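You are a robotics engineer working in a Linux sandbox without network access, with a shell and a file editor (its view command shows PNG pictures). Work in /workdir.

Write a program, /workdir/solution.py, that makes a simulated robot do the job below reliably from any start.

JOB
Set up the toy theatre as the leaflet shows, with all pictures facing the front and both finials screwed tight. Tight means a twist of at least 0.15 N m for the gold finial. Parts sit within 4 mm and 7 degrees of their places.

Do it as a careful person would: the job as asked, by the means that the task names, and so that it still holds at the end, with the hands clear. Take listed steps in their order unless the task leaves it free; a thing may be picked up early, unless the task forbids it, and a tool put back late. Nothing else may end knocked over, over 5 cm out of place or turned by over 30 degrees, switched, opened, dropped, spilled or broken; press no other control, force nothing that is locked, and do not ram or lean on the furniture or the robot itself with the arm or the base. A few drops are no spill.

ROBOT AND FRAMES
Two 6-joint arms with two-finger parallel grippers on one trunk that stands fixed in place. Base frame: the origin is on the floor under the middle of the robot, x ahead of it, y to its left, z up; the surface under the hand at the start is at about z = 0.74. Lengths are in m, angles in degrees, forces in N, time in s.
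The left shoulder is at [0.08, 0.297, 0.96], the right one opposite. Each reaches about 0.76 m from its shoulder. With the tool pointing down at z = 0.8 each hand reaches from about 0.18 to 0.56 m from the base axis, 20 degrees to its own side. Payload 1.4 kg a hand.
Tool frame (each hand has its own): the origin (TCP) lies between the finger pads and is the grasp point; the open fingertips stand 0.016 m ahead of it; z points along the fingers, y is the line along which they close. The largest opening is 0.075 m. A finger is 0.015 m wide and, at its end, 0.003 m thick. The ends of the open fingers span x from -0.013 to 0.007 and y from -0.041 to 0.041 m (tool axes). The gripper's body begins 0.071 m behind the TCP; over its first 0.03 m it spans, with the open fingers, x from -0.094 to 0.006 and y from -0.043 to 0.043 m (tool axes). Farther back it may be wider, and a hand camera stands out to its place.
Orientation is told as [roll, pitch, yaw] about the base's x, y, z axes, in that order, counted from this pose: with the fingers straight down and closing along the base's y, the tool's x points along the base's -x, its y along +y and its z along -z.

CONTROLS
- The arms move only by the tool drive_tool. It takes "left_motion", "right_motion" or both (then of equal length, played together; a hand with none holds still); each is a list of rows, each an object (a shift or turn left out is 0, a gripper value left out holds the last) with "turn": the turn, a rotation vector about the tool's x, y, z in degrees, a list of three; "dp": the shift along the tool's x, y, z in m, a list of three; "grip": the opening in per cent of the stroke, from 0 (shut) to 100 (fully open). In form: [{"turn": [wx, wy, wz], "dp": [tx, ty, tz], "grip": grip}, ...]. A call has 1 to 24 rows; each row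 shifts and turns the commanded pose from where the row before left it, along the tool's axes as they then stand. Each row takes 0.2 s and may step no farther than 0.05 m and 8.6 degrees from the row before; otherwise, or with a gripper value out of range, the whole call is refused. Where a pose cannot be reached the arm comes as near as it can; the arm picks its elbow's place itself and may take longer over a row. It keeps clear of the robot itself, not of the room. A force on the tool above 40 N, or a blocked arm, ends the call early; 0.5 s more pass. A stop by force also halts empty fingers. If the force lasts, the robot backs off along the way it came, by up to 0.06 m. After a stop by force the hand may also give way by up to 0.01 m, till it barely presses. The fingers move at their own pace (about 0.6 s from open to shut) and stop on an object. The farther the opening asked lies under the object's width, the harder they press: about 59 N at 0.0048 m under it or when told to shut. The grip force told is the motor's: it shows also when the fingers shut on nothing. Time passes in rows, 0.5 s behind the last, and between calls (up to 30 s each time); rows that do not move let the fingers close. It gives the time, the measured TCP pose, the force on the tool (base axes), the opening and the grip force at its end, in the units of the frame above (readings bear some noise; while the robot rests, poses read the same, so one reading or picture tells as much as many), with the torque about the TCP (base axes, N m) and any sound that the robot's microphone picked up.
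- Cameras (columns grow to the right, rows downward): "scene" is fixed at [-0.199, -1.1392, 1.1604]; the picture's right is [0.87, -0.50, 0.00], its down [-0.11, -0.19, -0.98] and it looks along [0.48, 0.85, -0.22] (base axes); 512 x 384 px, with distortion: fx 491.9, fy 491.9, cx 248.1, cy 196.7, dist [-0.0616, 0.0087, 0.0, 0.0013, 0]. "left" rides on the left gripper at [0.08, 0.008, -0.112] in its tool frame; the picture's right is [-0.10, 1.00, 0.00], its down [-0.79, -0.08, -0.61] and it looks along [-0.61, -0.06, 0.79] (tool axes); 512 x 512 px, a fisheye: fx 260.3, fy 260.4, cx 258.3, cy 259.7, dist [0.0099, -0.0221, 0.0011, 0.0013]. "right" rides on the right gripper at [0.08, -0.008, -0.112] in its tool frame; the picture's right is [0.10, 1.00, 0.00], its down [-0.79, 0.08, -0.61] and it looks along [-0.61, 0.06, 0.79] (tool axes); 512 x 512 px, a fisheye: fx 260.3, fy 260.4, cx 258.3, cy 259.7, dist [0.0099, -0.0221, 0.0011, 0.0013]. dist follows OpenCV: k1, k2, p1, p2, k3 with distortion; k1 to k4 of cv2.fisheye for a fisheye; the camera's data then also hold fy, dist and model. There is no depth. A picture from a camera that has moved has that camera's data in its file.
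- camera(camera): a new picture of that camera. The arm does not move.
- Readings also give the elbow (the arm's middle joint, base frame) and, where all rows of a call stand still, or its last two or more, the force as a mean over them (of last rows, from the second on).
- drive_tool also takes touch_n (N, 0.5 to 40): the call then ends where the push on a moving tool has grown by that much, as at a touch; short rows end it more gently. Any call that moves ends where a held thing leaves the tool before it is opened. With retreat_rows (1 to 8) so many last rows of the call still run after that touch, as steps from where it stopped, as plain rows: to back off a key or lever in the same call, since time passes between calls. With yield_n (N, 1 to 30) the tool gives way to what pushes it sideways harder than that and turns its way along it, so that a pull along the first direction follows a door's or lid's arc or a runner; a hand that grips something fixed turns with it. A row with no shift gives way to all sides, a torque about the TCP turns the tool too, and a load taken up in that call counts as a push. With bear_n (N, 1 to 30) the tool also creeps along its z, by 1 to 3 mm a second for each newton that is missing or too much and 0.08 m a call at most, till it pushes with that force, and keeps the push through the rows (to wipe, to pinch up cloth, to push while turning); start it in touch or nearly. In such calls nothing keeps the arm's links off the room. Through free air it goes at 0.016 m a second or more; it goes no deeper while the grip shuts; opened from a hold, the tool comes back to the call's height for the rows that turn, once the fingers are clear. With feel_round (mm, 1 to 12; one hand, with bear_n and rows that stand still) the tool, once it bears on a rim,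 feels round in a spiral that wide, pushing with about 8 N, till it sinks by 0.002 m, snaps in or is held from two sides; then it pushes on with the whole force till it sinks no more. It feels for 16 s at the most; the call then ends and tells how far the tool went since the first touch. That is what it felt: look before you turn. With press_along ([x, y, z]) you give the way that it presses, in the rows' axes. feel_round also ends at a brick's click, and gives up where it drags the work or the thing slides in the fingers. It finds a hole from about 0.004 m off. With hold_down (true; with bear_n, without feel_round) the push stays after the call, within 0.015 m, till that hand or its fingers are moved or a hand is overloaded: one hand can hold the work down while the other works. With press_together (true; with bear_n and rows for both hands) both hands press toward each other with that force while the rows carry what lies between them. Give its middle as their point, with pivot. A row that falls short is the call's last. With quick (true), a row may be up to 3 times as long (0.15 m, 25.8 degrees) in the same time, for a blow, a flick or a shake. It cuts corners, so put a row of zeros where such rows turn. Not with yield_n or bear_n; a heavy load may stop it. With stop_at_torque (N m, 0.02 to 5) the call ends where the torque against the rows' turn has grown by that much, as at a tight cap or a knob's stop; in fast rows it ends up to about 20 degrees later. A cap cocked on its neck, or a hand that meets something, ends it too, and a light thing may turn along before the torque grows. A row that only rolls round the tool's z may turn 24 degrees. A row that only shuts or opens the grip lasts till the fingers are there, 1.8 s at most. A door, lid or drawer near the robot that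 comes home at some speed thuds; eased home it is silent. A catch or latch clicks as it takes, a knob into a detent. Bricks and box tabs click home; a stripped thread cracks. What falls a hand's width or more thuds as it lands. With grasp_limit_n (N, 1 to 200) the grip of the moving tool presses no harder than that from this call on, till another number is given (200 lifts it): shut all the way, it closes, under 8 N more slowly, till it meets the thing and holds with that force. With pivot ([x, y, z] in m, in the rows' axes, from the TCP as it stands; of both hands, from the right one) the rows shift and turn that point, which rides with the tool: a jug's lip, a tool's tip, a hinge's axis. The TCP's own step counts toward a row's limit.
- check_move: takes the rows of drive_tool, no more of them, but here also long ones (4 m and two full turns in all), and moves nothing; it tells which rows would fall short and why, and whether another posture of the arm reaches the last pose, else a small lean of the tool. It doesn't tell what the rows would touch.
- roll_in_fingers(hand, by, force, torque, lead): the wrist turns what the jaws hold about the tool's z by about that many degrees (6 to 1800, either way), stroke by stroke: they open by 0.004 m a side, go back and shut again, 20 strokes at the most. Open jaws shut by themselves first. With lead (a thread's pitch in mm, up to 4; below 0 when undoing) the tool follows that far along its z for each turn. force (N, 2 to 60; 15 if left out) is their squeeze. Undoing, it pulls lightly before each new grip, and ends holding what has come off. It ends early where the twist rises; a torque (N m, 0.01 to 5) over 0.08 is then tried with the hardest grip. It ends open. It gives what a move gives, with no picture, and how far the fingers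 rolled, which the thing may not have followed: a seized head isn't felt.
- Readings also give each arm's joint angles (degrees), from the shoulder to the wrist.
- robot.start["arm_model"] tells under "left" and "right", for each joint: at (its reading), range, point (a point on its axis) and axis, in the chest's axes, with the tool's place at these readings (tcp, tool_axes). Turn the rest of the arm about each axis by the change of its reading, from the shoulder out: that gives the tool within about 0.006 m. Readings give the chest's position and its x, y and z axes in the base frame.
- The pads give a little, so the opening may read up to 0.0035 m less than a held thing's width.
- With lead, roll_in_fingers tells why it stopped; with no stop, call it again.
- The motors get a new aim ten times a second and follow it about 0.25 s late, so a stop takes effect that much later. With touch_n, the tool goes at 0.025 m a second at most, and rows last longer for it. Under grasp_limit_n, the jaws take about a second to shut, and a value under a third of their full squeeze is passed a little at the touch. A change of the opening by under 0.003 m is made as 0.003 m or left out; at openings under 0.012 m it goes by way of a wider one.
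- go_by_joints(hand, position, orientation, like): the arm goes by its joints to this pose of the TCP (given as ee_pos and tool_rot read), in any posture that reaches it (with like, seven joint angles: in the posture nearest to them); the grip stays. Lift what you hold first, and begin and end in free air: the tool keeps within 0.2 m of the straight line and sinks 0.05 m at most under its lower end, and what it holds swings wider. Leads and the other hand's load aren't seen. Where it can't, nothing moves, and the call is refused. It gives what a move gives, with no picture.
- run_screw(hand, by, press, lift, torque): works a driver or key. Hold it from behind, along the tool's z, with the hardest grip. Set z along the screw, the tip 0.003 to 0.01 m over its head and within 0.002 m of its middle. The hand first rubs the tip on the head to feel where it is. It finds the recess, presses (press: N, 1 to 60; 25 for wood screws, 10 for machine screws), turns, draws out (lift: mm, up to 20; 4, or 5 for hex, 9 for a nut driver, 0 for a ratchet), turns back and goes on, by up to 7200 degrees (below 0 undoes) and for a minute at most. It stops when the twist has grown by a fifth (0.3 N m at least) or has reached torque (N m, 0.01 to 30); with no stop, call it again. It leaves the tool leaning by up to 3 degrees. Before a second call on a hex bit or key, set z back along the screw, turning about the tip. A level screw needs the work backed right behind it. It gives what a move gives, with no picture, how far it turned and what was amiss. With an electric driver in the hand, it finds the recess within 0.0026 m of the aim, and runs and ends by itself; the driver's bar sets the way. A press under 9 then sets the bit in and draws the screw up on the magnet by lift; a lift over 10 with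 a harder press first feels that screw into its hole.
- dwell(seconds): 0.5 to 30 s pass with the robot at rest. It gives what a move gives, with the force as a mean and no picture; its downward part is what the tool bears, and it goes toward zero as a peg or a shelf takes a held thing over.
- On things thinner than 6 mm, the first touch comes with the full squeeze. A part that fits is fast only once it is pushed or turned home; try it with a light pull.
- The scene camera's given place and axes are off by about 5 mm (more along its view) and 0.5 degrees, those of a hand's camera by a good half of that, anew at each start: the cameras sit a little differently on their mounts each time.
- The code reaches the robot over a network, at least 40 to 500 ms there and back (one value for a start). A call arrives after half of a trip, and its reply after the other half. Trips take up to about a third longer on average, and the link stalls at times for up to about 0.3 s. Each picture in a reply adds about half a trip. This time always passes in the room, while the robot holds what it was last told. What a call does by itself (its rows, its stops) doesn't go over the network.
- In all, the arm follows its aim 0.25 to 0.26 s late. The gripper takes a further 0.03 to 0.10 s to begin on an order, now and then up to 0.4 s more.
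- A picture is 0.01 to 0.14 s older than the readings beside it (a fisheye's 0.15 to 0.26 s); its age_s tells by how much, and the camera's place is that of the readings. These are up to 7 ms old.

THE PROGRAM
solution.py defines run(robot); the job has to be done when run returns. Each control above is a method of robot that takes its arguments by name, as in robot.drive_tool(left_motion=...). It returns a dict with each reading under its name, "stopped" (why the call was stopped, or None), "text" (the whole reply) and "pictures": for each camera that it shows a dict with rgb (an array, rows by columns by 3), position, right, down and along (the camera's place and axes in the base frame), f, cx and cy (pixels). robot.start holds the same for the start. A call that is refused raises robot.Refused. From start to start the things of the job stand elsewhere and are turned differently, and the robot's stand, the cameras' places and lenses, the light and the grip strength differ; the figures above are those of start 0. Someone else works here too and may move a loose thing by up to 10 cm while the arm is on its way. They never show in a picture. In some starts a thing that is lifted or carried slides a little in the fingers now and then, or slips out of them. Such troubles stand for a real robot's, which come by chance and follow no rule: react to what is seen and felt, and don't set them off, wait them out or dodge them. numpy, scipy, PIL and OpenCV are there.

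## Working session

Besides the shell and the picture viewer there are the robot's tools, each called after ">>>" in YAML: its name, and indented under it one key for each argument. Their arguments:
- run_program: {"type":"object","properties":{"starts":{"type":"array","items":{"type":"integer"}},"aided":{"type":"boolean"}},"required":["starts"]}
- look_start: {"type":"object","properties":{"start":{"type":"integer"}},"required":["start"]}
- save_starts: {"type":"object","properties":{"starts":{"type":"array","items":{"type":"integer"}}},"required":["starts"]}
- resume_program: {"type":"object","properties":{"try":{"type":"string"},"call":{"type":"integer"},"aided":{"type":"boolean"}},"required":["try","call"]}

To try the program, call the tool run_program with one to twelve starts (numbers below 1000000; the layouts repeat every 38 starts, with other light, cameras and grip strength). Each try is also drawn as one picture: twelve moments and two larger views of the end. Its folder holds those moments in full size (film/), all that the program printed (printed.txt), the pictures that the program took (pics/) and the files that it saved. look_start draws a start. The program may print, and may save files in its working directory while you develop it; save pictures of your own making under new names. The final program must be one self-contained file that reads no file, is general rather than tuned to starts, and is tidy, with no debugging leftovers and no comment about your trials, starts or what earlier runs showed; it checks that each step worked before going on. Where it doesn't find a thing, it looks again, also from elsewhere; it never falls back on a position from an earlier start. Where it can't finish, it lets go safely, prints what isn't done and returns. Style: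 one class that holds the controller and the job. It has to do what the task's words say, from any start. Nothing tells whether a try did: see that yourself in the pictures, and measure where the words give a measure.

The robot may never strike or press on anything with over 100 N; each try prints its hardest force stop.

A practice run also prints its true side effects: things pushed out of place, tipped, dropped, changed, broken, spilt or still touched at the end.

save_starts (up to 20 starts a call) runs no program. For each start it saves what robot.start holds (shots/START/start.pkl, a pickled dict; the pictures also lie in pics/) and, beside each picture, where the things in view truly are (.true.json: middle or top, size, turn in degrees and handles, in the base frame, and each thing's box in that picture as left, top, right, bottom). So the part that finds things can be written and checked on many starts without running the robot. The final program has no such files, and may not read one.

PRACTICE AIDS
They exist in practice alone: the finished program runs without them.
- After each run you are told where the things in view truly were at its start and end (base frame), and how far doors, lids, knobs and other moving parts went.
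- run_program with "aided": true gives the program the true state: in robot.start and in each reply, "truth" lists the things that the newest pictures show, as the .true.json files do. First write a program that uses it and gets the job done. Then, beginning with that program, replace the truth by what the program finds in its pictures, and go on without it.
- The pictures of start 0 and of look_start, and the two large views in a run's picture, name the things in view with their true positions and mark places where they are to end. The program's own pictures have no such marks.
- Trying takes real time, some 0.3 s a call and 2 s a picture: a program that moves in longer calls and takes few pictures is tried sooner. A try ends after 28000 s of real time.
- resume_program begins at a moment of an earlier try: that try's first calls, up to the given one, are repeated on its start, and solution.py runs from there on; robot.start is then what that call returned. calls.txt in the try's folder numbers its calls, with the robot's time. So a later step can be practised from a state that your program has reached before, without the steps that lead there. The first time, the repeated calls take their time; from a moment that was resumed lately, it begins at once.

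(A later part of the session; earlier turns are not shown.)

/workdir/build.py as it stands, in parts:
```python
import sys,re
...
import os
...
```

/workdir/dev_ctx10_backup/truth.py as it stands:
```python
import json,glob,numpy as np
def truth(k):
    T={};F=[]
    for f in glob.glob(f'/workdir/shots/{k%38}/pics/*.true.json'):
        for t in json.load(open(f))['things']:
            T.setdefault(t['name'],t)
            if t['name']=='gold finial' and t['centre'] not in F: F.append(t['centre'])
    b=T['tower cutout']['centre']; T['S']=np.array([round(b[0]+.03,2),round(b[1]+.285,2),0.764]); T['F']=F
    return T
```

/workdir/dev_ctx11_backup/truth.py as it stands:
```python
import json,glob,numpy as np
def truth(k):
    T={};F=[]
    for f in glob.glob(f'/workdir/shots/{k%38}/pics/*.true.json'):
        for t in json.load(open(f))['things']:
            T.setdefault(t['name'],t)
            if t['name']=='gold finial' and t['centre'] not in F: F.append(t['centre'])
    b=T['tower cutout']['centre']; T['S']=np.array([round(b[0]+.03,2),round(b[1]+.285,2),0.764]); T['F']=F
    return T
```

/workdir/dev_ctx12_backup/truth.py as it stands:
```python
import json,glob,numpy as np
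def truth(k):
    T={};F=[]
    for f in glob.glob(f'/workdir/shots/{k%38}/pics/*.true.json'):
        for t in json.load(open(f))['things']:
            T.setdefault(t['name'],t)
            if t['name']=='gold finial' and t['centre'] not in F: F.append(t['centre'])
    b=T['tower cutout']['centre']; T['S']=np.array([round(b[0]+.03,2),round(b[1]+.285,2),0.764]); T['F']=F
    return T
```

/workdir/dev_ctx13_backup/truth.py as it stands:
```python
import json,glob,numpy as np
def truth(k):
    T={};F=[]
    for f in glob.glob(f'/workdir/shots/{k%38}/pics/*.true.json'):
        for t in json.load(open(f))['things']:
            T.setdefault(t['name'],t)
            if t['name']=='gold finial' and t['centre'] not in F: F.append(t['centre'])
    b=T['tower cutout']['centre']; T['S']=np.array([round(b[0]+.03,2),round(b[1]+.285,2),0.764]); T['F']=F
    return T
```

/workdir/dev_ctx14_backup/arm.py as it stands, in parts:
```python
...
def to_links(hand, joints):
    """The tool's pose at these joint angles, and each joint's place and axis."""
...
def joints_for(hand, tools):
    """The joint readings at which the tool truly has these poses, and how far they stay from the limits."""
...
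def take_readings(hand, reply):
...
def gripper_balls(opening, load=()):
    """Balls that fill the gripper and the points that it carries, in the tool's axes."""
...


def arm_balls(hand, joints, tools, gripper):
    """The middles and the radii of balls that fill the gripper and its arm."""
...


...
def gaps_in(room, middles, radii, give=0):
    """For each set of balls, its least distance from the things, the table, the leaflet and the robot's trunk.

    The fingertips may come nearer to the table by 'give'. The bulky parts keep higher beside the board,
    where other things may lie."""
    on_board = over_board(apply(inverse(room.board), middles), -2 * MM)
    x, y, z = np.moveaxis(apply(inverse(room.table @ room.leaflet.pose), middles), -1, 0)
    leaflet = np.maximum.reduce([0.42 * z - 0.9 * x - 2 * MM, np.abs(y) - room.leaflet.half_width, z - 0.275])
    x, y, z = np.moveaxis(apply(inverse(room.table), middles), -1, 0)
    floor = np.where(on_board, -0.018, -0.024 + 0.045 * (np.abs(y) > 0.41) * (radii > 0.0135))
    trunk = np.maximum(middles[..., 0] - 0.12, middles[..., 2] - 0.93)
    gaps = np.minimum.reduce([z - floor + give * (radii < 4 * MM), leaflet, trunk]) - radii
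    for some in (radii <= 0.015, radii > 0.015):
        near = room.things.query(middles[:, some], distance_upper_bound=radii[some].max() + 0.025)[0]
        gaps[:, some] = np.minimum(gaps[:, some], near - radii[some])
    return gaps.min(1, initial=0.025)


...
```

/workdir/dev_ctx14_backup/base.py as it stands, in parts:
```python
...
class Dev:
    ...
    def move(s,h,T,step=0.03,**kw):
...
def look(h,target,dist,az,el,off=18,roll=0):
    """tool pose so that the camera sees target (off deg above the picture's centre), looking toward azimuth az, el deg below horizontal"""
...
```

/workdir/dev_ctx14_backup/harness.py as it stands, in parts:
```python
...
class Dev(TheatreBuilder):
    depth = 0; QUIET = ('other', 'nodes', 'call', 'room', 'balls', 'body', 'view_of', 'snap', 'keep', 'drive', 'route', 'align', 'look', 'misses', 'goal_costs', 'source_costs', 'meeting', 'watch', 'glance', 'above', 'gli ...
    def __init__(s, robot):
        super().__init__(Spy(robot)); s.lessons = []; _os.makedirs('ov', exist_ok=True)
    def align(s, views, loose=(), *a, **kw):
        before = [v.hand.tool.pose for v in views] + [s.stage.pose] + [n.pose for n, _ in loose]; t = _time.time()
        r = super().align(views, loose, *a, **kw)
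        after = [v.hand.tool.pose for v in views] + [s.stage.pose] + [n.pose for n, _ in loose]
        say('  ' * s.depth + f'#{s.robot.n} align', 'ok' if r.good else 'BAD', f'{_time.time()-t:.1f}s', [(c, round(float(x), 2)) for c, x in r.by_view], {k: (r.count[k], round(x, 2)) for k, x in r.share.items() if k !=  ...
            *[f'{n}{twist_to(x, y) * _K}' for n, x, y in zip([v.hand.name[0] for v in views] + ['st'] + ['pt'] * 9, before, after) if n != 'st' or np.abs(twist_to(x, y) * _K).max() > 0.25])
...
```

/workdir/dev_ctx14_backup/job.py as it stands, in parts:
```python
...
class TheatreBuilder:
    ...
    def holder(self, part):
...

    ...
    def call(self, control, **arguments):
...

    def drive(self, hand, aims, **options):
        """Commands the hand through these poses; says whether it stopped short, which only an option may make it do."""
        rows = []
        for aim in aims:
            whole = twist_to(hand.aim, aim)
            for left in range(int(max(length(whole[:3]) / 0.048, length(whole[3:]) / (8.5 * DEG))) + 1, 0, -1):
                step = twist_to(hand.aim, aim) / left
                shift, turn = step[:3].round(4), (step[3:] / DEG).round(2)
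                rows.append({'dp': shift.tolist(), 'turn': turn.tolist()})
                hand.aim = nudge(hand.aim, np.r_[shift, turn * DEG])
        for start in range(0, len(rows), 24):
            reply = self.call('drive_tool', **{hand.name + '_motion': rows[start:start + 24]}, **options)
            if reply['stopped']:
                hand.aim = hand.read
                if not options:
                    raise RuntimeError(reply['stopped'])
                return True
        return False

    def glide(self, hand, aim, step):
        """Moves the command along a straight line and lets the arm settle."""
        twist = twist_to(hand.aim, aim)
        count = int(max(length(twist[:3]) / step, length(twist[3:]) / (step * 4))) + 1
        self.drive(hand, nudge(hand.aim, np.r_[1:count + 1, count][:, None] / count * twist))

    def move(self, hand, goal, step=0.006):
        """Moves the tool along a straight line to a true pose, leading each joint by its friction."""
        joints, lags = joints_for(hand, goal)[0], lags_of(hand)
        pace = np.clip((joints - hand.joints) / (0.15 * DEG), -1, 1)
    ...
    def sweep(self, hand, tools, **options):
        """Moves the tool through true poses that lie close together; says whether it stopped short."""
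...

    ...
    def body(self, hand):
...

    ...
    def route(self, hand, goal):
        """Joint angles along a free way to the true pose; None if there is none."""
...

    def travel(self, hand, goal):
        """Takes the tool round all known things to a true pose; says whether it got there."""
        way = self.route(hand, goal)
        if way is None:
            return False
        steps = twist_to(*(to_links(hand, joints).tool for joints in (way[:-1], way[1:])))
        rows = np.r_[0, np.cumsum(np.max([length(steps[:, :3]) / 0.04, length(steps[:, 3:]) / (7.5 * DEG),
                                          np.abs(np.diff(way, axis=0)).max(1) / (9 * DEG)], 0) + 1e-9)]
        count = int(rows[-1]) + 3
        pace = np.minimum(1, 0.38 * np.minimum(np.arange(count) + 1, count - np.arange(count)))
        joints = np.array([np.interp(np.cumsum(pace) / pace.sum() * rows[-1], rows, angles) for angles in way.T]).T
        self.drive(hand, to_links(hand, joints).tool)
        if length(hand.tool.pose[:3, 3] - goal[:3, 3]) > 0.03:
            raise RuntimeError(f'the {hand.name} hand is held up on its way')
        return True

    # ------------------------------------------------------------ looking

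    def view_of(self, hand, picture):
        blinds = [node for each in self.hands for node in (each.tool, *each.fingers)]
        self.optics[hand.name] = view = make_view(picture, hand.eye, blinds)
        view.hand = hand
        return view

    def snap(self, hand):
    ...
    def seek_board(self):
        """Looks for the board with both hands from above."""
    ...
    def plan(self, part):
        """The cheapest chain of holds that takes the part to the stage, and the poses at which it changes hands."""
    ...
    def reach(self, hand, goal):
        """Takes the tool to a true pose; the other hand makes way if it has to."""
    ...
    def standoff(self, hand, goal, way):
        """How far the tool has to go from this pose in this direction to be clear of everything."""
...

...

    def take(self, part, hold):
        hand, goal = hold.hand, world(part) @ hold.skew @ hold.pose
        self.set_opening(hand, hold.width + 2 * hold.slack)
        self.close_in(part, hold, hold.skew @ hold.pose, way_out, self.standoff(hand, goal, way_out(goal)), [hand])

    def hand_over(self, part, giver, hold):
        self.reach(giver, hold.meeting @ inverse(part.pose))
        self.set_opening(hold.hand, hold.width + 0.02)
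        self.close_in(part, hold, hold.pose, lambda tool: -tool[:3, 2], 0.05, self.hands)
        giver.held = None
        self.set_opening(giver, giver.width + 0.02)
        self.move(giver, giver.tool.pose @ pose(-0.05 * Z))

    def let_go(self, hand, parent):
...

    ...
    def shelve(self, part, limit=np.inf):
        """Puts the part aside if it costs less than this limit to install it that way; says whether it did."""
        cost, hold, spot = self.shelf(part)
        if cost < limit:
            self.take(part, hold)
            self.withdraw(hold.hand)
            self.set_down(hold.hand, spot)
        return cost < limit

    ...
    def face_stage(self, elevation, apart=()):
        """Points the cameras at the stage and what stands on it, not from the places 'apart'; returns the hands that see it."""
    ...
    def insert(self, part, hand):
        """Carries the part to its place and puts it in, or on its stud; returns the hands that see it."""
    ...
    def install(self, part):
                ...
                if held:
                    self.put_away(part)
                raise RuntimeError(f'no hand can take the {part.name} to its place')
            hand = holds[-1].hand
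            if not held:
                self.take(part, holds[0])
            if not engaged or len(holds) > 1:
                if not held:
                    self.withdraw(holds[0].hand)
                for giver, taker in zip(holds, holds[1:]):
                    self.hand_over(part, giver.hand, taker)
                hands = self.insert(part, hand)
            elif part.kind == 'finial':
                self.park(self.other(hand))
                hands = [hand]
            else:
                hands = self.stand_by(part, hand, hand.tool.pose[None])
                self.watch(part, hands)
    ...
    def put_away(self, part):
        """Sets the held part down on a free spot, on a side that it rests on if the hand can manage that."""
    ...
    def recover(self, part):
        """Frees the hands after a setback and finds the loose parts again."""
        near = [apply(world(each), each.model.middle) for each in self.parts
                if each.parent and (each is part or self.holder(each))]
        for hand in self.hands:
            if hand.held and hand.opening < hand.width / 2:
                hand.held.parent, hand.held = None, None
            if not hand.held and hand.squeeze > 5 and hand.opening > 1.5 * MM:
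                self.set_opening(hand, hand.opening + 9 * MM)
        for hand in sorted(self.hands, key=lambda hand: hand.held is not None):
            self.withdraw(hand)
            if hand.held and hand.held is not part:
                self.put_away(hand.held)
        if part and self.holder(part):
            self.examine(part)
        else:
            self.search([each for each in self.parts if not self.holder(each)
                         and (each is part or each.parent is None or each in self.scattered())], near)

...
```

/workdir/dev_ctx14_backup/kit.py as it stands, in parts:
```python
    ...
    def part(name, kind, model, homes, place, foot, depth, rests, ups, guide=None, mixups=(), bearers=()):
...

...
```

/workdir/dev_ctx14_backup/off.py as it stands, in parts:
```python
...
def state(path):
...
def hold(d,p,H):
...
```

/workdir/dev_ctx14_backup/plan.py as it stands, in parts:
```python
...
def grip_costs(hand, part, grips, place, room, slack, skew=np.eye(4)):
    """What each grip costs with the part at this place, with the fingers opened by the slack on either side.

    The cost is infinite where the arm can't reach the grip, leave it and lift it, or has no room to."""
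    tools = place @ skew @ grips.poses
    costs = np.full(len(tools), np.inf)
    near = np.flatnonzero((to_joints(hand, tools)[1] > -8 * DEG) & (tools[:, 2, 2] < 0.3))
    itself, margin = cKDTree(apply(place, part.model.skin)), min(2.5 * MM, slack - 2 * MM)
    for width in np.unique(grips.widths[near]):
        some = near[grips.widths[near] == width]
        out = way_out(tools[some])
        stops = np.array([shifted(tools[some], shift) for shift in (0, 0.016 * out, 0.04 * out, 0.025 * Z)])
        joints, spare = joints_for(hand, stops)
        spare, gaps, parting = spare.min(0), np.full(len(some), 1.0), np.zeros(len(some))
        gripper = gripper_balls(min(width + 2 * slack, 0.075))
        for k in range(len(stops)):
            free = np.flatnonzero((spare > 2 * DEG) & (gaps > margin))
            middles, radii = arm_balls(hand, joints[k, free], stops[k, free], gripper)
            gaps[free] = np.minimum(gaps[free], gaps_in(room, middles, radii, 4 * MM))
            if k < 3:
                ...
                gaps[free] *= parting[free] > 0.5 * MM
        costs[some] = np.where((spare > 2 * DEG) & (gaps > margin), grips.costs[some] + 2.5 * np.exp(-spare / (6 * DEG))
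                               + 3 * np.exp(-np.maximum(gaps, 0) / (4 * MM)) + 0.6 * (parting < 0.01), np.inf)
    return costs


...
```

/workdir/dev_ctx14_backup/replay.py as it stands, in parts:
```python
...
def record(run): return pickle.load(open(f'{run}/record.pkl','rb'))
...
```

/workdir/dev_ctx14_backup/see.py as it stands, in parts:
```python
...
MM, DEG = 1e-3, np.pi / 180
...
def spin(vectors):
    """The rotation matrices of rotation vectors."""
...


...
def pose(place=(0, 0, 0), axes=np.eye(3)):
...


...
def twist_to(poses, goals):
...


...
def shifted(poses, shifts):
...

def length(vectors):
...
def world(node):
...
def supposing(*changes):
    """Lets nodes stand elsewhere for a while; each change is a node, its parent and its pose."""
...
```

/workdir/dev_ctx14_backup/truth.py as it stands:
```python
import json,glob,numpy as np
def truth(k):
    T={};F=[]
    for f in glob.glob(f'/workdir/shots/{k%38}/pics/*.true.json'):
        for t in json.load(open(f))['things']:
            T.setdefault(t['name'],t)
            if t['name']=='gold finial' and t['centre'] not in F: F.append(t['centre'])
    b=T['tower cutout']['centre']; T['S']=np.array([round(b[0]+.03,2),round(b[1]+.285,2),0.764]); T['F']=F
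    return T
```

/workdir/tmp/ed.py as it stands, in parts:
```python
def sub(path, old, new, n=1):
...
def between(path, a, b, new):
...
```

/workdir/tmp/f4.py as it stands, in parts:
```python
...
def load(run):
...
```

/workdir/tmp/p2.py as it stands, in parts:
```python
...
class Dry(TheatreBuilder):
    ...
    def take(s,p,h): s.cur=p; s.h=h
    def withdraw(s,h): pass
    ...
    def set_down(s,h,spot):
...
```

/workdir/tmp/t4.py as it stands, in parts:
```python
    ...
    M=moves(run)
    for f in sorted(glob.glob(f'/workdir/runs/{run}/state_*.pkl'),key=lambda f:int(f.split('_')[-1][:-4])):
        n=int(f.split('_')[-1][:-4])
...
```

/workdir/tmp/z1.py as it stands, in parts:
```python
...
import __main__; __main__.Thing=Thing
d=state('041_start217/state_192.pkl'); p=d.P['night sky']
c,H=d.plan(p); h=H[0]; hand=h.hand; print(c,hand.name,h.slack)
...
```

```bash
cd /workdir && grep -n '!!\|== checkpoint' runs/041_start220/log.txt | cut -c1-200 | sed -n 8,14p; grep -n '#25[6-9] \|#26[0-2] ' runs/041_start220/log.txt | cut -c1-230 | head -30; sed -e "s#041_start217/state_192#041_start220/state_256#; s#night sky#left post#" tmp/z1.py > tmp/z2.py; python tmp/z2.py
```

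```text
372:== checkpoint 214 night sky t=349.6
427:== checkpoint 247 step t=397.8
458:== checkpoint 256 left post t=423.6
469:#258 !! take: the right hand finds no free way
470:== checkpoint 258 RECOVER t=441.2
559:== checkpoint 303 step t=556.1
589:== checkpoint 312 right post t=580.2
447:  #256 align ok 1.1s [(1748, 0.76), (2315, 0.89)] {'stage': (674, 0.93), 'flower bank': (269, 0.81), 'creature': (549, 0.68), 'pine tree': (267, 0.8), 'oak tree': (313, 0.86), 'tower': (279, 0.85), 'mountain': (309, 0.82), 'ni
455:#256 < inspect -> None 48.0s 
456:#256 plan left post 2.2 r16 1s
457:#256 plan right post 4.9 r16 l16 5s
459:#256 > install left post
460:  #256 plan left post 2.2 r16 2s
461:  #256 > take left post thing
462:    #257 < set_opening right 0.03 -> None 5.2s F[0.  0.5 0.1] w30.0
463:    #257 < travel right [ 538.  -363.2  921.8] -> False 10.3s F[0.  0.5 0.1] w30.0 err[-144.2  162.9   36.    45.2   10.9 -147.5]
464:    #257 > park left
465:      #258 < travel left [270. 360. 970.] -> True 4.5s F[ 3.   1.8 -0.2] w0.0 err[ 2.2  0.3 -0.2 -0.  -0.2 -0.6]
466:    #258 < park -> True 4.5s 
467:    #258 < travel right [ 538.  -363.2  921.8] -> False 13.3s F[0.3 0.5 0.7] w30.0 err[-144.1  162.8   35.9   45.2   10.9 -147.5]
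468:    #258 < travel right [ 538.  -363.2  921.8] -> False 17.8s F[0.3 0.5 0.7] w30.0 err[-144.1  162.8   35.9   45.2   10.9 -147.5]
469:#258 !! take: the right hand finds no free way
471:#259 < move left [272.2 360.4 999.8] -> None 6.4s F[-2.4 -1.  -2.4] w0.0 err[-0.5  0.9 -0.1 -0.  -0.   0.3]
472:#260 < move right [ 378.8 -208.1  982.4] -> None 1.3s F[ 0.2  1.3 -1. ] w30.0 err[-0.7 -0.2 -0.2  0.1  0.1 -0. ]
473:#260 > search [left post,right post,arch,right finial] [[ 0.5 -0.4  0.8]]
474:  #260 > scan [-34.56,185.4] [-352.9,-132.9] []
475:    #261 < set_opening right 0 -> None 0.7s F[ 0.7  0.1 -0.3] w0.0
476:    #261 > aim right array 0.3 1.134 []
477:      #262 < travel right [ 489.2 -383.5  934.6] -> True 2.1s F[-4.9  2.2 -0.9] w0.0 err[-0.9  1.3  1.8  0.  -0.3 -0.1]
478:    #262 < aim -> True 2.8s 
2.1934273221435268 right 0.007
goal [ 537.8 -363.2  861.8] z [-0.  0. -1.] way [ 0. -0.  1.] standoff 0.060000000000000005
0.00 spare 18.0 gap 6.0 ball 120/142 [ 538.  -359.3  931.8] [-2.5 51.8 57.1 70.   1.2 95. ]
0.01 spare 15.9 gap 6.3 ball 51/142 [ 554.2 -360.8  857.9] [-2.5 51.6 55.2 72.1  1.2 95. ]
0.02 spare 13.7 gap 6.3 ball 52/142 [ 554.2 -357.6  867.9] [-2.5 51.4 53.2 74.3  1.2 95. ]
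0.03 spare 11.4 gap 6.3 ball 3/142 [ 521.3 -358.2  878. ] [-2.5 51.5 50.9 76.6  1.2 95. ]
0.04 spare 9.0 gap 6.3 ball 2/142 [ 521.4 -361.4  888. ] [-2.5 51.6 48.3 79.   1.2 95. ]
0.05 spare 6.4 gap 7.5 ball 0/142 [ 521.5 -367.7  898. ] [-2.5 52.  45.4 81.6  1.2 95. ]
0.06 spare 3.7 gap 11.3 ball 50/142 [ 554.4 -364.   907.9] [-2.5 52.5 42.1 84.3  1.2 95. ]
0.07 spare 0.6 gap 12.7 ball 50/142 [ 554.4 -364.   917.9] [-2.5 53.4 38.2 87.4  1.2 95. ]
0.08 spare -2.9 gap 18.9 ball 1/142 [ 521.6 -364.6  928. ] [-2.5 54.8 33.3 90.9  1.2 95. ]
0.09 spare -7.3 gap 25.0 ball 0/142 [ 521.7 -367.7  938. ] [-2.5 57.  26.6 95.3  1.2 95. ]
0.10 spare -14.9 gap 25.0 ball 0/142 [ 521.7 -367.7  948. ] [ -2.5  62.3  13.8 102.9   1.2  95. ]
0.11 spare -15.9 gap 25.0 ball 0/142 [ 521.7 -367.8  958. ] [ -2.5  61.3  13.8 103.9   1.2  95. ]
0.12 spare -16.8 gap 25.0 ball 0/142 [ 521.8 -367.8  968. ] [ -2.5  60.4  13.8 104.8   1.2  95.1]
start [  3.2  -6.7 125.3  27.8  14.7 -68.1] [0.] leaflet [ 686.2 -119.9  740. ] 0.22
False 4.241416931152344
False 4.648402214050293
False 5.534635782241821
```

```bash
cd /workdir && cat > tmp/e17.py <<'E'
from ed import *
sub('job','''            if reply['stopped']:
                hand.aim = hand.read
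                if not options:
                    raise RuntimeError(reply['stopped'])
                return True
        return False
''','''            if reply['stopped']:
                hand.aim = hand.read
                if not options:
                    raise RuntimeError(reply['stopped'])
                return True
            if 'out of reach' in reply['text']:
                self.reset_command(hand, reply)
                return True
        return False

    def reset_command(self, hand, reply):
        """Commands the hand to where it stands, since a row that falls short leaves the command at an unknown pose."""
        hand.aim = hand.read
        self.call('go_by_joints', hand=hand.name, position=reply[hand.name + '_ee_pos'],
                  orientation=reply[hand.name + '_tool_rot'], like=reply[hand.name + '_joint angles'])
''')
sub('job','''says whether it stopped short, which only an option may make it do."""''','''says whether it stopped short, by an option or at the end of its reach."""''')
between('job','    def travel(self','    # ------------------------------------------------------------ looking','''    def follow(self, hand, way):
        """Takes the arm through these joint angles, starting and ending gently; says whether it stopped short."""
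        steps = twist_to(*(to_links(hand, joints).tool for joints in (way[:-1], way[1:])))
        rows = np.r_[0, np.cumsum(np.max([length(steps[:, :3]) / 0.04, length(steps[:, 3:]) / (7.5 * DEG),
                                          np.abs(np.diff(way, axis=0)).max(1) / (9 * DEG)], 0) + 1e-9)]
        count = int(rows[-1]) + 3
        pace = np.minimum(1, 0.38 * np.minimum(np.arange(count) + 1, count - np.arange(count)))
        joints = np.array([np.interp(np.cumsum(pace) / pace.sum() * rows[-1], rows, angles) for angles in way.T]).T
        return self.drive(hand, to_links(hand, joints).tool)

    def travel(self, hand, goal):
        """Takes the tool round all known things to a true pose; says whether there is a way."""
        for _ in range(2):
            way = self.route(hand, goal)
            if way is None:
                return False
            if not self.follow(hand, way):
                break
        if length(hand.tool.pose[:3, 3] - goal[:3, 3]) > 0.03:
            raise RuntimeError(f'the {hand.name} hand is held up on its way')
        return True

''')
sub('arm','np.maximum(middles[..., 0] - 0.12, middles[..., 2] - 0.93)','np.maximum(middles[..., 0] - 0.15, middles[..., 2] - 0.95)')
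sub('plan','''        costs[some] = np.where((spare > 2 * DEG) & (gaps > margin), grips.costs[some] + 2.5 * np.exp(-spare / (6 * DEG))
                               + 3 * np.exp(-np.maximum(gaps, 0) / (4 * MM)) + 0.6 * (parting < 0.01), np.inf)
''','''        long_way = np.where(joints_for(hand, shifted(tools[some], 0.08 * out))[1] > 2 * DEG, 0.6, 4) * (parting < 0.01)
        costs[some] = np.where((spare > 2 * DEG) & (gaps > margin), grips.costs[some] + 2.5 * np.exp(-spare / (6 * DEG))
                               + 3 * np.exp(-np.maximum(gaps, 0) / (4 * MM)) + long_way, np.inf)
''')
sub('job','''    def take(self, part, hold):
        hand, goal = hold.hand, world(part) @ hold.skew @ hold.pose
''','''    def take(self, part, hold):
        """Takes the part where it lies; if it has to be taken again, other holds are preferred."""
        part.grips.costs += 0.8 * (length(twist_to(hold.pose, part.grips.poses) * (1, 1, 1, 0.05, 0.05, 0.05)) < 0.025)
        hand, goal = hold.hand, world(part) @ hold.skew @ hold.pose
''')
sub('job','''    def hand_over(self, part, giver, hold):
''','''    def lift(self, part, hand):
        """Lifts the part that the hand has just taken, rocking it if it sticks in a slot."""
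        start, angles = hand.tool.pose, np.arange(24)[:, None] * 30 * DEG
        height = self.standoff(hand, start, Z)
        for rock in (0, 4, 7):
            if rock:
                self.move(hand, start)
                self.sweep(hand, shifted(start, rock * MM * spin(angles * Z) @ X + angles / angles.max() * 0.014 * Z))
            self.move(hand, shifted(start, height * Z))
            if hand.tool.pose[2, 3] > start[2, 3] + height - 0.014:
                return
        self.move(hand, start)
        self.let_go(hand, self.board)
        raise RuntimeError(f'the {part.name} sticks')

    def hand_over(self, part, giver, hold):
''')
sub('job','''            self.withdraw(hold.hand)
            self.set_down(hold.hand, spot)''','''            self.lift(part, hold.hand)
            self.set_down(hold.hand, spot)''')
sub('job','''                    self.withdraw(holds[0].hand)
''','''                    self.lift(part, holds[0].hand)
''')
sub('job','''                self.put_away(hand.held)
        if part and self.holder(part):
''','''                self.put_away(hand.held)
        if not self.look(self.face_stage(50 * DEG)).good:
            self.seek_board()
        if part and self.holder(part):
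''')
sub('harness',"'prepare', 'assemble',","'prepare', 'follow', 'assemble',")
E
PYTHONPATH=tmp python tmp/e17.py && python tmp/z1.py | sed -n '1,2p;16,20p' && python tmp/z2.py | sed -n '1,2p;16,20p'; grep -n "def twist_to" -A8 dev/see.py; grep -n "def shifted" -A6 dev/see.py; cat tmp/p2.py; grep -n '!!\|== checkpoint' runs/041_start222/log.txt | cut -c1-200 | sed -n 8,16p
```

```text
3.398387317266315 left 0.007
goal [555.5 221.8 877.5] z [-0.  -0.7 -0.7] way [0.  0.4 0.9] standoff 0.04
start [-28.   54.3  51.2  55.7 -27.7 -58.2] [0.] leaflet [667.7 -61.6 740. ] 0.22
True 0.4234278202056885
True 0.15857195854187012
True 0.1518840789794922
2.111351000838374 right 0.007
goal [ 532.  -363.4  913.7] z [ 0.5  0.  -0.9] way [-0.3 -0.   1. ] standoff 0.03
start [  3.2  -6.7 125.3  27.8  14.7 -68.1] [0.] leaflet [ 686.2 -119.9  740. ] 0.22
True 0.1183936595916748
True 0.07411718368530273
True 0.07182145118713379
53:def twist_to(poses, goals):
54-    steps = inverse(poses) @ goals
55-    return np.concatenate([steps[..., :3, 3], spin_of(steps[..., :3, :3])], -1)
56-
57-
58-def turned(vectors):
59-    return pose(axes=spin(vectors))
60-
61-
62:def shifted(poses, shifts):
63-    return pose(poses[..., :3, 3] + shifts, poses[..., :3, :3])
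64-
65-
66-def length(vectors):
67-    return np.linalg.norm(vectors, axis=-1)
68-
# offline dry run of the decisions:  p2.py K..
import sys,pickle,time,glob,os; sys.path.insert(0,'/workdir/dev')
from job import *
from truth import truth
np.set_printoptions(precision=0,suppress=True,linewidth=200)
class R: Refused=KeyError
class Dry(TheatreBuilder):
    s=''
    def find_board(s): pass
    def search(s,parts,near=()):
        if not hasattr(s,'seen'):
            s.seen=1
            for p in parts:
                p.pose=s.L[p.name]; p.parent=s.board if over_board(apply(p.pose,p.model.middle),0) else s.table
    def plan(s,p): s.last=super().plan(p); return s.last
    def take(s,p,h): s.cur=p; s.h=h
    def withdraw(s,h): pass
    def hand_over(s,*a): pass
    def set_down(s,h,spot):
        p=s.cur; p.parent,p.pose=s.board,inverse(s.board.pose)@spot; s.s+=f' [shelve {p.name} {h.name[0]} {apply(p.pose,p.model.middle)[:2]*1e3}]'
    def drag_board(s,h,pull): s.s+=f' [drag {h.name[0]} {pull*1e3:.0f} c{s.handle_hold(h,pull)[0]:.1f}]'; s.board.pose=s.swung(h,pull)
    def insert(s,p,h):
        c,H=s.last; s.s+=f' | {p.name[:2] if p.kind=="cutout" else p.name[0]+p.name.split()[-1][:2]} {c:.1f}'+('' if p.kind=='cutout' else '>'.join(f'{x.hand.name[0]}{x.width*1e3:.0f}' for x in H))
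        p.parent,p.pose=s.stage,p.place
    def screw(s,*a): pass
    press_home=watch=inspect=stand_down=move=let_go=screw
    def seated(s,p): return p.parent is s.stage
    def recover(s,p): raise SystemError
def setup(k):
    r=R(); r.start=pickle.load(open(f'/workdir/shots/{k}/start.pkl','rb')); d=Dry(r); S=truth(k)['S']
    d.board.pose=pose(S); d.table.parent=None; d.table.pose=pose(S); d.L=pickle.load(open(f'/workdir/tmp/lay{k}.pkl','rb'))
    return d,S
if __name__=='__main__':
  for k in map(int,sys.argv[1:]):
    d,S=setup(k); t=time.time()
    try: d.build()
    except SystemError: d.s+=' FAIL'
    print(k,S[:2]*100,d.s,f'{time.time()-t:.0f}s',flush=True)
348:== checkpoint 195 night sky t=377.6
403:== checkpoint 228 step t=434.8
448:== checkpoint 241 tower t=480.5
485:== checkpoint 261 right post t=520.1
555:== checkpoint 306 left post t=608.8
570:#313 !! take: the fingers missed the left post
571:== checkpoint 313 RECOVER t=623.2
595:#323 !! travel: the left hand is held up on its way
596:== checkpoint 323 RECOVER t=652.7
```

```bash
cd /workdir && sed -i 's/press_home=watch=inspect=stand_down=move=let_go=screw/press_home=watch=inspect=stand_down=move=let_go=lift=screw\n    def leans(s,p): return False/' tmp/p2.py && ls tmp/lay*.pkl | wc -l && (timeout 500 python tmp/p2.py 32 7 > tmp/o1.txt 2>&1 & timeout 500 python tmp/p2.py 23 24 > tmp/o2.txt 2>&1; wait; cat tmp/o1.txt tmp/o2.txt); grep -n '#24[01] \|#23[0-9] ' runs/041_start222/log.txt | cut -c1-200 | grep -i "tow" | cut -c1-220 | tail -8
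```

```text
12
Traceback (most recent call last):
  File "/workdir/tmp/p2.py", line 36, in <module>
    d,S=setup(k); t=time.time()
        ~~~~~^^^
  File "/workdir/tmp/p2.py", line 32, in setup
    d.board.pose=pose(S); d.table.parent=None; d.table.pose=pose(S); d.L=pickle.load(open(f'/workdir/tmp/lay{k}.pkl','rb'))
                                                                                     ~~~~^^^^^^^^^^^^^^^^^^^^^^^^^^^^^^^^^
FileNotFoundError: [Errno 2] No such file or directory: '/workdir/tmp/lay32.pkl'
Traceback (most recent call last):
  File "/workdir/tmp/p2.py", line 36, in <module>
    d,S=setup(k); t=time.time()
        ~~~~~^^^
  File "/workdir/tmp/p2.py", line 32, in setup
    d.board.pose=pose(S); d.table.parent=None; d.table.pose=pose(S); d.L=pickle.load(open(f'/workdir/tmp/lay{k}.pkl','rb'))
                                                                                     ~~~~^^^^^^^^^^^^^^^^^^^^^^^^^^^^^^^^^
FileNotFoundError: [Errno 2] No such file or directory: '/workdir/tmp/lay23.pkl'
414:  #233 align ok 2.9s [(2687, 0.86), (2219, 0.87)] {'stage': (749, 0.93), 'flower bank': (322, 0.92), 'creature': (638, 0.82), 'pine tree': (281, 0.88), 'oak tree': (259, 0.9), 'tower': (254, 0.81)
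423:  #237 align ok 1.9s [(1965, 0.86), (1578, 0.81)] {'stage': (671, 0.77), 'flower bank': (155, 0.91), 'creature': (177, 0.92), 'pine tree': (174, 0.81), 'oak tree': (229, 0.9), 'tower': (213, 0.87)
439:  #241 align ok 2.7s [(1681, 0.85), (1629, 0.86)] {'stage': (622, 0.96), 'flower bank': (253, 0.88), 'creature': (433, 0.84), 'pine tree': (209, 0.86), 'oak tree': (179, 0.9), 'tower': (147, 0.88)
449:#241 > install tower
450:  #241 plan tower 0.7 r4 4s
451:  #241 > take tower thing
```

```bash
cd /workdir && cat > tmp/z3.py <<'E'
import sys; sys.path.insert(0,'/workdir/dev')
from off import *
import __main__; __main__.Thing=Thing
for run in sys.argv[1:]:
    f=sorted(glob.glob(f'/workdir/runs/{run}/state_*.pkl'))[0]
    d=state(f.split('runs/')[1]); s=''
    for p in d.parts:
        if p.parent is None: s+=f' | {p.name} none'; continue
        with supposing(*[(each, d.stage, each.place) for each in d.parts[:d.parts.index(p)] if not each.kind == p.kind == 'finial']):
            c,H=d.plan(p)
        s+=f' | {p.name[:2] if p.kind=="cutout" else p.name[0]+p.name.split()[-1][:2]} {c:.1f}'+'>'.join(f'{x.hand.name[0]}{x.width*1e3:.0f}' for x in H)
    print(run,s,flush=True)
E
(python tmp/z3.py 041_start222 041_start224 > tmp/o1.txt 2>&1 & python tmp/z3.py 041_start197 032_start61 > tmp/o2.txt 2>&1; wait; cat tmp/o1.txt tmp/o2.txt); for r in 041_start222 041_start224 041_start197; do grep ' plan ' runs/$r/log.txt | sed 's/ *#[0-9]* plan//' | tr '\n' '|'; echo; done; sed -n 440,447p runs/041_start222/log.txt | cut -c1-200
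```

```text
041_start222  | fl 1.4l4 | cr 0.1l4 | pi 0.4l4 | oa 0.1l4 | to 0.2r4 | mo 1.3l4 | ni 0.6l4 | lpo 5.1r16>l6 | rpo 4.9r16>l6 | aar 0.5r24 | rfi 2.0r24 | lfi 2.8r24
041_start224  | fl 1.6l4 | cr 0.2l4 | pi 0.9l4 | oa 0.3l4 | to 0.7r4 | mo 1.6l4 | ni 10.8l4>r4>l4 | lpo 3.0r16>l16 | rpo 3.1r16>l16 | aar 0.7r4 | rfi 2.6r24 | lfi 3.9l24
041_start197  | fl 1.4l4 | cr 0.1l4 | pi 0.3l4 | oa 0.2l4 | to 0.3r4 | mo 1.3l4 | ni 0.8l4 | lpo 0.5r16 | rpo 4.6r16>l6 | aar 0.5r4 | rfi 2.0r24 | lfi 3.6r24
032_start61  | fl 1.4l4 | cr 0.1l4 | pi 0.4r4 | oa 0.2l4 | to 0.2r4 | mo 1.3l4 | ni 0.7l4 | lpo 0.4r16 | rpo 4.6r10>l16 | aar 0.4r24 | rfi 1.9r24 | lfi 2.7r24
 arch 0.5 r24 3s| flower bank 1.4 l4 6s| creature 0.1 l4 5s| pine tree 0.4 l4 2s| oak tree 0.1 l4 2s| tower 0.2 r4 3s| mountain 1.4 l4 6s| night sky 0.6 l4 5s| tower 0.7 r4 4s| left post 2.8 r16 l16 6s| right post 3.4 r16 l16 13s| right post 3.4 r16 l16 13s| left post 2.9 l16 r16 4s|
 flower bank 1.6 l4 8s| creature 0.2 l4 4s| pine tree 0.9 l4 2s| oak tree 0.3 l4 2s| tower 0.8 r4 1s| mountain 1.6 l4 10s| night sky 7.6 l4 r4 l4 1s| night sky 7.5 l4 r4 l4 1s| night sky 7.5 l4 r4 l4 1s| night sky 7.6 l4 r4 l4 1s| night sky 7.5 l4 r4 l4 0s| night sky 7.5 l4 r4 l4 1s| night sky 1.6 l4 2s| night sky 0.7 l4 2s| night sky 0.6 l4 1s| night sky 5.4 r4 l4 1s| night sky 3.8 l4 1s| night sky 2.5 l4 1s| arch 0.6 l4 1s| arch 3.1 r4 2s| night sky 0.7 l4 6s| left post 3.0 r16 l16 7s| right post 3.0 r16 l16 5s| right post 3.0 r16 l16 6s| left post 4.9 l16 r6 5s| arch 0.3 l4 1s| arch 0.2 l4 0s| arch 0.2 l4 0s| arch 0.2 l4 0s| arch 0.2 l4 0s|
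 right post 2.6 r16 l16 21s| arch 0.5 r4 5s| flower bank 1.4 l4 6s| creature 0.1 l4 4s| pine tree 0.3 l4 2s| oak tree 0.2 l4 3s| tower 0.3 r4 2s| mountain 1.4 l4 9s| night sky 0.8 l4 3s| tower 0.5 r4 3s| left post 0.5 r16 4s| right post 4.5 r16 l16 14s| left post 0.5 r16 3s| right post 2.8 r16 l16 16s| arch 0.5 r4 3s| right finial 2.0 r24 1s| left finial 3.6 r24 1s|
        flo seen 0.77 col 0.43 sh 0.88 miss [-1.  -0.   0.2 -0.8 -0.  -0.2] tilt [0.3 1.8 0.1]
        cre seen 0.89 col 0.37 sh 0.82 miss [-0.1 -0.2 -0.1 -0.1 -0.2  0.2] tilt [-0.3  0.2  0. ]
        pin seen 0.88 col 0.39 sh 0.86 miss [ 0.1  0.1 -0.1 -0.1  0.1 -0.1] tilt [ 0.   0.4 -0.3]
        oak seen 0.89 col 0.51 sh 0.90 miss [ 0.4 -0.1  0.2  0.4 -0.1  0.3] tilt [-0.2  0.2  0.1]
        tow seen 0.77 col 0.20 sh 0.86 miss [-0.3 -0.1 -0.1 -0.4 -0.1 -0.1] tilt [ 0.   4.1 -0.2]
        mou seen 0.78 col 0.24 sh 0.91 miss [-0.  -0.3 -0.2 -0.1 -0.3  0. ] tilt [-0.1  0.3 -0. ]
        nig seen 0.95 col 0.39 sh 0.74 miss [0.5 0.  0.  0.4 0.  0.1] tilt [-0.  -1.8 -0.1]
#241 < inspect -> None 89.8s 
```

```bash
cd /workdir && cat tmp/y2.py; cat tmp/s1.py | head -50; cat > tmp/z4.py <<'E'
import pickle,numpy as np
np.set_printoptions(precision=0,suppress=True,linewidth=200)
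B,OK,r=pickle.load(open('tmp/body.pkl','rb')); Bm=np.array([b[0] for b in B]); J=np.array([b[2] for b in B])
print(Bm.shape,np.array(OK).shape,r*1e3)
t=np.maximum(Bm[...,0]-0.15,Bm[...,2]-0.95)-r
k=t.argmin(1)
for i in np.argsort(t.min(1))[::3]: print(k[i],round(t[i].min()*1e3),Bm[i,k[i]]*1e3,J[i]*180/np.pi)
E
python tmp/z4.py
```

```text
import sys,pickle,re; sys.path.insert(0,'/workdir/dev')
from off import *
import __main__; __main__.Thing=Thing
np.set_printoptions(precision=0,suppress=True,linewidth=200)
d=state('042_start2/state_021.pkl'); S=pickle.load(open('runs/042_start2/survey.pkl','rb'))
B=[];OK=[]
g=gripper_balls(0)
for name,way,t in S:
    h=d.left if name=='left' else d.right
    m,r=arm_balls(h,way,to_links(h,way).tool,g); m=m*(1,h.side,1)
    if 'body' in t:
        k=int(re.search(r'\(row (\d+)',t)[1]); short=float(re.search(r'short by ([\d.]+)',t)[1]); B.append((m[k],short,way[k])); OK.append(m[:max(k-1,1)])
    elif 'every' in t: OK.append(m)
OK=np.concatenate(OK)
def gap(m,a=0.12,b=0.93): return (np.maximum(m[...,0]-a,m[...,2]-b)-r)
rows=[]
for m,short,j in B:
    G=gap(m); k=G.argmin(); rows.append((G[k]*1e3,short*1e3,k-len(r),m[k]*1e3,r[k]*1e3,j/DEG))
rows.sort(key=lambda x:-x[0])
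for x in rows[:40:2]+rows[40::8]: print(f'{x[0]:.0f} short {x[1]:.0f} ball {x[2]}',x[3],f'r{x[4]:.0f}',x[5])
print('ok gaps',np.percentile(gap(OK).min(1)*1e3,[0,0.5,1,2,5]))
pickle.dump((B,OK,r),open('tmp/body.pkl','wb'))
def dev_main(d):
    d.find_board(); out=[]; rng=np.random.default_rng(1); R=d.robot.r
    for hand in d.hands:
        d.park(d.other(hand)); d.shut_idle(hand)
        d.travel(hand,pose((0.33,0.1*hand.side,0.98),TOOL_DOWN))
        n=0
        while n<170:
            axes=spin(rng.normal(0,0.55,3)*(1,1,0))@spin(rng.uniform(-np.pi,np.pi)*Z)@TOOL_DOWN
            goal=pose((rng.uniform(0.1,0.3),hand.side*rng.uniform(-0.25,0.5),rng.uniform(0.76,1.0)),axes)
            j,spare=to_joints(hand,goal)
            if spare<3*DEG: continue
            way=np.linspace(to_joints(hand,hand.aim)[0],j,61); tools=to_links(hand,way).tool
            m,r=arm_balls(hand,way,tools,gripper_balls(0))
            gap=(np.maximum(m[...,0]-0.12,m[...,2]-0.96)-r).min(1)
            if gap[-1]>0.05: continue
            k=max(np.argmax(gap<0.08),10); fr=np.r_[np.linspace(0,k,7)[:-1],np.linspace(k,60,19)]/60
            way=way[0]+fr[:,None]*(j-way[0]); tools=to_links(hand,way).tool
            steps=twist_to(tools[:-1],tools[1:]); rows=[{'dp':s[:3].round(5).tolist(),'turn':(s[3:]/DEG).round(3).tolist()} for s in steps]
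            try: t=R.check_move(**{hand.name+'_motion':rows})['text']
            except R.Refused as e: t='REFUSED '+str(e)
            out.append((hand.name,way,t)); n+=1
    _pk.dump(out,open('survey.pkl','wb'))
    hand=d.left; d.park(d.right); d.travel(hand,pose((0.3,0.0,0.95),TOOL_DOWN))
    def probe():
        for x,y,z,a in ((0.3,0.1,0.97,0),(0.35,0.2,1.0,30),(0.3,0.25,0.96,-30),(0.33,0.05,0.98,10)):
            g=pose((x,y,z),spin(a*DEG*Z)@TOOL_DOWN); d.move(hand,g,0.02)
    probe()
    say('corrupt'); hand.aim=nudge(hand.aim,np.r_[0.01,0.01,0.01,0.03,0,0.03]); probe()
    angles=d.robot.last['left_joint angles']; a=d.robot.last; t0=d.robot.t; r0=hand.read
    reply=d.call('go_by_joints',hand='left',position=a['left_ee_pos'],orientation=a['left_tool_rot'],like=angles)
    say(reply['text'],d.robot.t-t0,twist_to(r0,hand.read)*_K); hand.aim=r0; probe()
(135, 142, 3) (7519, 142, 3) [ 2.  2.  2.  2.  2.  2.  2.  2.  2.  2.  2.  2.  2.  2.  3.  3.  3.  3.  3.  3.  3.  3.  3.  3.  4.  4.  4.  4.  4.  5.  5.  5.  5.  5.  7.  7.  7.  7.  7.  9.  9.  9.  9.  9. 13. 13. 13. 13. 13.
  2.  2.  2.  2.  2.  2.  2.  2.  2.  2.  2.  2.  2.  2.  3.  3.  3.  3.  3.  3.  3.  3.  3.  3.  4.  4.  4.  4.  4.  5.  5.  5.  5.  5.  7.  7.  7.  7.  7.  9.  9.  9.  9.  9. 13. 13. 13. 13. 13.
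 14. 14. 14. 14. 14. 14. 14. 14. 14. 14. 14. 14. 14. 14. 14. 14. 14. 14. 14. 14. 14. 14. 14. 14. 14. 32. 32. 32. 32. 19.  9.  9.  9.  9. 18. 18. 36. 38. 50. 50. 50. 50. 50. 50.]
132 -96 [ 60.  98. 872.] [-74.   7. 138.  31.  36.  56.]
107 -79 [  82. -109.  885.] [ 90.  24. 124.  -2. -35.  33.]
102 -71 [  75. -112.  893.] [ 91.  47.  73.  68. -39.  71.]
132 -65 [103. 369. 879.] [-37.  13. 149.  27.  20.  20.]
132 -61 [107. 223. 879.] [ 11.  -0. 159.  22. -10. -43.]
132 -59 [ 88. 112. 909.] [-77.  30. 115.  53.  37.  24.]
125 -56 [126.  25. 914.] [-77.  25. 136.  10.  52.  -5.]
48 -54 [109.  46. 906.] [ 69.  21. 113.  72.   2.  64.]
132 -50 [118.   3. 914.] [-71.  49.  80.  68.  20.  25.]
133 -48 [ 34. -43. 920.] [ 82.  23. 104.  66. -33. -96.]
132 -46 [121. 388. 922.] [  6.   4. 154.  29.  14. -39.]
132 -43 [ 125. -162.  925.] [ 65.  47.  88.  37.  18. -97.]
132 -40 [128. 129. 890.] [-69.  19. 128.  26.  24.   6.]
133 -38 [130. 452. 905.] [ 42.  47. 118.  76. -25. -47.]
133 -38 [109. 191. 930.] [ 63.   5. 138.  35.  -9.  -2.]
124 -35 [147. 143. 933.] [ 66.  -1. 153.  30. -28.  26.]
136 -35 [ 158. -103.  965.] [-76.  50.  94.  -4.  26. -97.]
117 -33 [131. 266. 920.] [ 42.   7. 147.  66. -24.  30.]
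124 -31 [ 151. -184.  941.] [ 81.  50.  75.  34. -26.  43.]
132 -28 [100. 220. 940.] [-30. -38. 149.  63.  41.  61.]
125 -27 [153. -94. 955.] [-77.  42.  93.  52.  36. -39.]
118 -25 [139. 348. 894.] [ 12. -26. 161.  39.   8. -61.]
133 -24 [144. 181. 857.] [ 40.  21. 137.  34. -36. -38.]
133 -23 [145. 160. 935.] [ 65.  42. 117.  62. -33.  -2.]
118 -22 [142. 305. 940.] [-14. -22. 150.  61.  28. -15.]
93 -20 [142. -93. 924.] [-72.  29.  94.  42. -11.  10.]
126 -19 [158. -32. 963.] [-71.  40. 105.  79.  27.  -8.]
118 -18 [146. -12. 933.] [-66.  24. 103.  59.   1.  25.]
132 -16 [106. 230. 952.] [ 36. -17. 147.  38.   2. -17.]
39 -15 [144. 343. 944.] [ -0. -45. 148.  65. -14.  26.]
133 -14 [123. -24. 954.] [ 56.  26. 112.  50.  10. -73.]
118 -12 [ 152. -138.  864.] [-73.  40.  94.  17.  -8. -13.]
44 -10 [150. 242. 953.] [-28. -48. 150.  57.  -0.  28.]
118 -9 [155. 228. 873.] [-33.   2. 150.  36.  -8. -45.]
133 -5 [163.  22. 859.] [ 69.  27. 116.  10. -31. -14.]
138 -4 [194.  43. 996.] [ 63.  50. 117.  50. -48.  77.]
98 -2 [ 162. -192.  858.] [-75.  68.  40.  69.  12. -72.]
49 -1 [151. -90. 857.] [ 61.  46.  73.  77.  21. -85.]
118 0 [ 164. -179.  921.] [-71.  59.  47.  78.  -5.  51.]
48 1 [163. -60. 852.] [ 62.  50.  84.  66.  24. 103.]
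98 3 [167. -32. 856.] [-69.  44.  90.  70.  18. -47.]
133 4 [138.  73. 972.] [-41.  15. 134.  30. -32.  66.]
132 9 [177. 326. 857.] [-14.   3. 148.  29. -58. -53.]
49 11 [163. 428. 823.] [-22.  44. 114.  70. -28.  -8.]
49 26 [107. 143. 978.] [ 53. -68. 144.  55.  14. -18.]
```

```bash
cd /workdir && cat > tmp/z5.py <<'E'
import sys; sys.path.insert(0,'/workdir/dev')
from off import *
import __main__; __main__.Thing=Thing
for run,ns in (('041_start222',(308,310,312)),('041_start224',(341,))):
    d=state(run); L,C=pickle.load(open(f'runs/{run}/record.pkl','rb')); C={c[0]:c for c in C}
    for n in ns:
        h=d.left; take_readings(h,C[n][3]); rows=C[n][2].get('left_motion',[])
        m,r=arm_balls(h,h.joints[None],h.read[None],gripper_balls(h.opening)); t=np.maximum(m[0,:,0]-0.15,m[0,:,2]-0.95)-r; k=t.argmin()
        print(run,n,len(rows),'gap',t[k]*1e3,k,m[0,k]*1e3,r[k],h.read[:3,3]*1e3,h.joints/DEG)
E
python tmp/z5.py; grep -n '#34[0-3] ' runs/041_start224/log.txt | cut -c1-200
```

```text
041_start222 308 8 gap -3.367799693710609 118 [ 160.6 -120.4  897.3] 0.014 [ 198.4 -124.4  829.3] [-73.6  45.8  74.2  51.1   0.9 -13.2]
041_start222 310 6 gap -3.349418744838838 118 [ 160.7 -120.6  897.5] 0.014 [ 198.3 -124.6  829.4] [-73.5  45.9  74.1  51.2   0.8 -13.2]
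041_start222 312 3 gap -3.293637498263934 118 [ 160.7 -120.4  897.5] 0.014 [ 196.4 -124.3  828.3] [-73.3  46.5  73.2  52.3  -0.8 -13.8]
041_start224 341 7 gap -2.9329779380098815 132 [165.1  21.8 866.8] 0.018000000000000002 [250.7 -37.8 776.5] [-58.5  34.7 107.7  23.2   1.1  22.5]
622:    #340 align ok 0.2s [(580, 0.89)] {'stage': (252, 0.97), 'left post': (216, 0.93)} l[ 1.1 -0.4 -0.5  0.1  0.1  0.4] st[-0.9 -0.   0.   0.   0.  -0.2] pt[-1.2 -1.9  0.3 -0.7  0.8 -1.2]
624:   #341 drive_tool ! None ["left hand out of reach, approached as far as the arm can: row 6 (row 6: the arm would meet the robot's body; short by 0.006 m and 0.0 degrees)"]
625:    #341 < move left [253.6 -44.4 769.3] -> None 1.6s F[-0.5  0.9  0.6] w30.0 err[-0.5  1.6  7.6 -0.7  0.   0.3]
626:    #342 align ok 0.1s [(461, 0.9)] {'stage': (203, 0.96), 'left post': (167, 0.93)} l[ 0.2  0.9  0.1 -0.1  0.  -0.1] st[-0.5 -0.1  0.   0.   0.  -0.1] pt[-0.  -0.1  0.4  0.  -0.2 -0.4]
628:    #343 < move left [253.1 -44.3 768.9] -> None 1.0s F[-0.4  1.   0.3] w30.0 err[ 0.4  2.4  7.7 -0.9  0.4  0.3]
```

```bash
cd /workdir && python build.py 041_start225/state_091.pkl && echo ok
```

```text
ok
```

>>> resume_program:
  try: "041_start225"
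  call: 91

```text
start 225: the program ran to its end; ended at 1660 s after 878 calls; force stops 0; side effects: none; picture: runs/043_start225/film.png
truly, at the start (base frame, m): flower bank cutout middle [0.333, 0.17, 0.765], turned -90.0 degrees; creature cutout middle [0.387, 0.169, 0.796], turned -90.0 degrees; oak tree cutout middle [0.443, 0.22, 0.804], turned -90.0 degrees; pine tree cutout middle [0.443, 0.12, 0.8], turned -90.0 degrees; tower cutout middle [0.44, -0.365, 0.81], turned -90.0 degrees; mountain cutout middle [0.501, 0.17, 0.791], turned -90.0 degrees; night sky cutout middle [0.559, 0.17, 0.815], turned -90.0 degrees; left curtain post middle [0.545, -0.323, 0.829], turned -90.0 degrees; right curtain post middle [0.376, -0.528, 0.748], turned -103.0 degrees; theatre arch middle [0.445, -0.25, 0.774], turned -180.0 degrees; gold finial middle [0.35, -0.315, 0.759], turned -90.0 degrees; gold finial middle [0.35, -0.395, 0.759], turned -90.0 degrees; folded red t-shirt middle [0.6, -0.614, 0.771], turned -89.0 degrees; folded red t-shirt middle [0.61, -0.61, 0.75], turned -91.0 degrees
truly, at the end (base frame, m): flower bank cutout middle [0.421, -0.08, 0.772], turned -90.0 degrees; creature cutout middle [0.445, -0.083, 0.804], turned -90.0 degrees; oak tree cutout middle [0.469, -0.022, 0.811], turned -90.0 degrees; pine tree cutout middle [0.468, -0.152, 0.807], turned -91.0 degrees; tower cutout middle [0.492, -0.123, 0.817], turned -90.0 degrees; mountain cutout middle [0.517, -0.081, 0.799], turned -90.0 degrees; night sky cutout middle [0.54, -0.081, 0.823], turned -90.0 degrees; left curtain post middle [0.4, 0.007, 0.835], turned -93.0 degrees; right curtain post middle [0.4, -0.167, 0.835], turned -92.0 degrees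; theatre arch middle [0.397, -0.08, 0.908], turned -91.0 degrees; gold finial middle [0.4, 0.02, 0.921], turned 71.0 degrees; gold finial middle [0.399, -0.179, 0.921], turned 77.0 degrees; theatre stage middle [0.47, -0.08, 0.755], turned -90.0 degrees; theatre parts board middle [0.445, -0.08, 0.752], turned -90.0 degrees
The theatre is set up.
real 2569s
```

```bash
cd /workdir; grep -n '!!\|== checkpoint' runs/043_start225/log.txt | cut -c1-200; grep -n -A8 '> lift pine' runs/043_start225/log.txt | cut -c1-200 | head -30
```

```text
1:== checkpoint 91 pine tree t=0
66:== checkpoint 131 oak tree t=248.9
201:== checkpoint 244 tower t=393.2
255:== checkpoint 274 mountain t=437.8
312:== checkpoint 307 night sky t=487.3
365:== checkpoint 336 step t=530.4
396:== checkpoint 345 left post t=558.1
447:== checkpoint 373 right post t=606.9
519:== checkpoint 420 arch t=676.9
579:== checkpoint 455 right finial t=728.6
708:== checkpoint 579 left finial t=1023.5
1114:== checkpoint 958 step t=1615.2
1117:== checkpoint 958 step t=1615.2
1161:== checkpoint 969 end t=1660.4
23:  #102 > lift pine tree right
24-    #103 < move right [442.9 110.4 854.6] -> None 6.5s F[1.2 1.9 0.3] w3.4 err[ 0.8  0.5  1.5  0.1  0.  -0.1]
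25-  #103 < lift -> None 6.6s 
26-  #103 > insert pine tree right
27-    #104 < travel right [ 468.  -162.   872.4] -> True 6.7s F[0.6 0.2 1.3] w3.4 err[-0.5  0.5 -0.9 -0.1  0.2 -0.2]
28-    #105 align ok 0.3s [(1033, 0.92)] {'stage': (582, 0.97), 'pine tree': (90, 0.83)} r[-1.5 -0.3  0.  -0.  -0.1 -0.1] pt[-0.5  0.   0.   0.   0.3  0.1]
29-          pin seen 0.77 col 0.57 sh 0.83 miss [-0.8  1.9 39.8 -0.8  1.9 39.8] tilt [0.  0.5 0.1]
30-    #105 > stand_by pine tree right array
31-      #106 < set_opening left 0 -> None 2.1s F[-1.  -1.3 -1.2] w0.0
```

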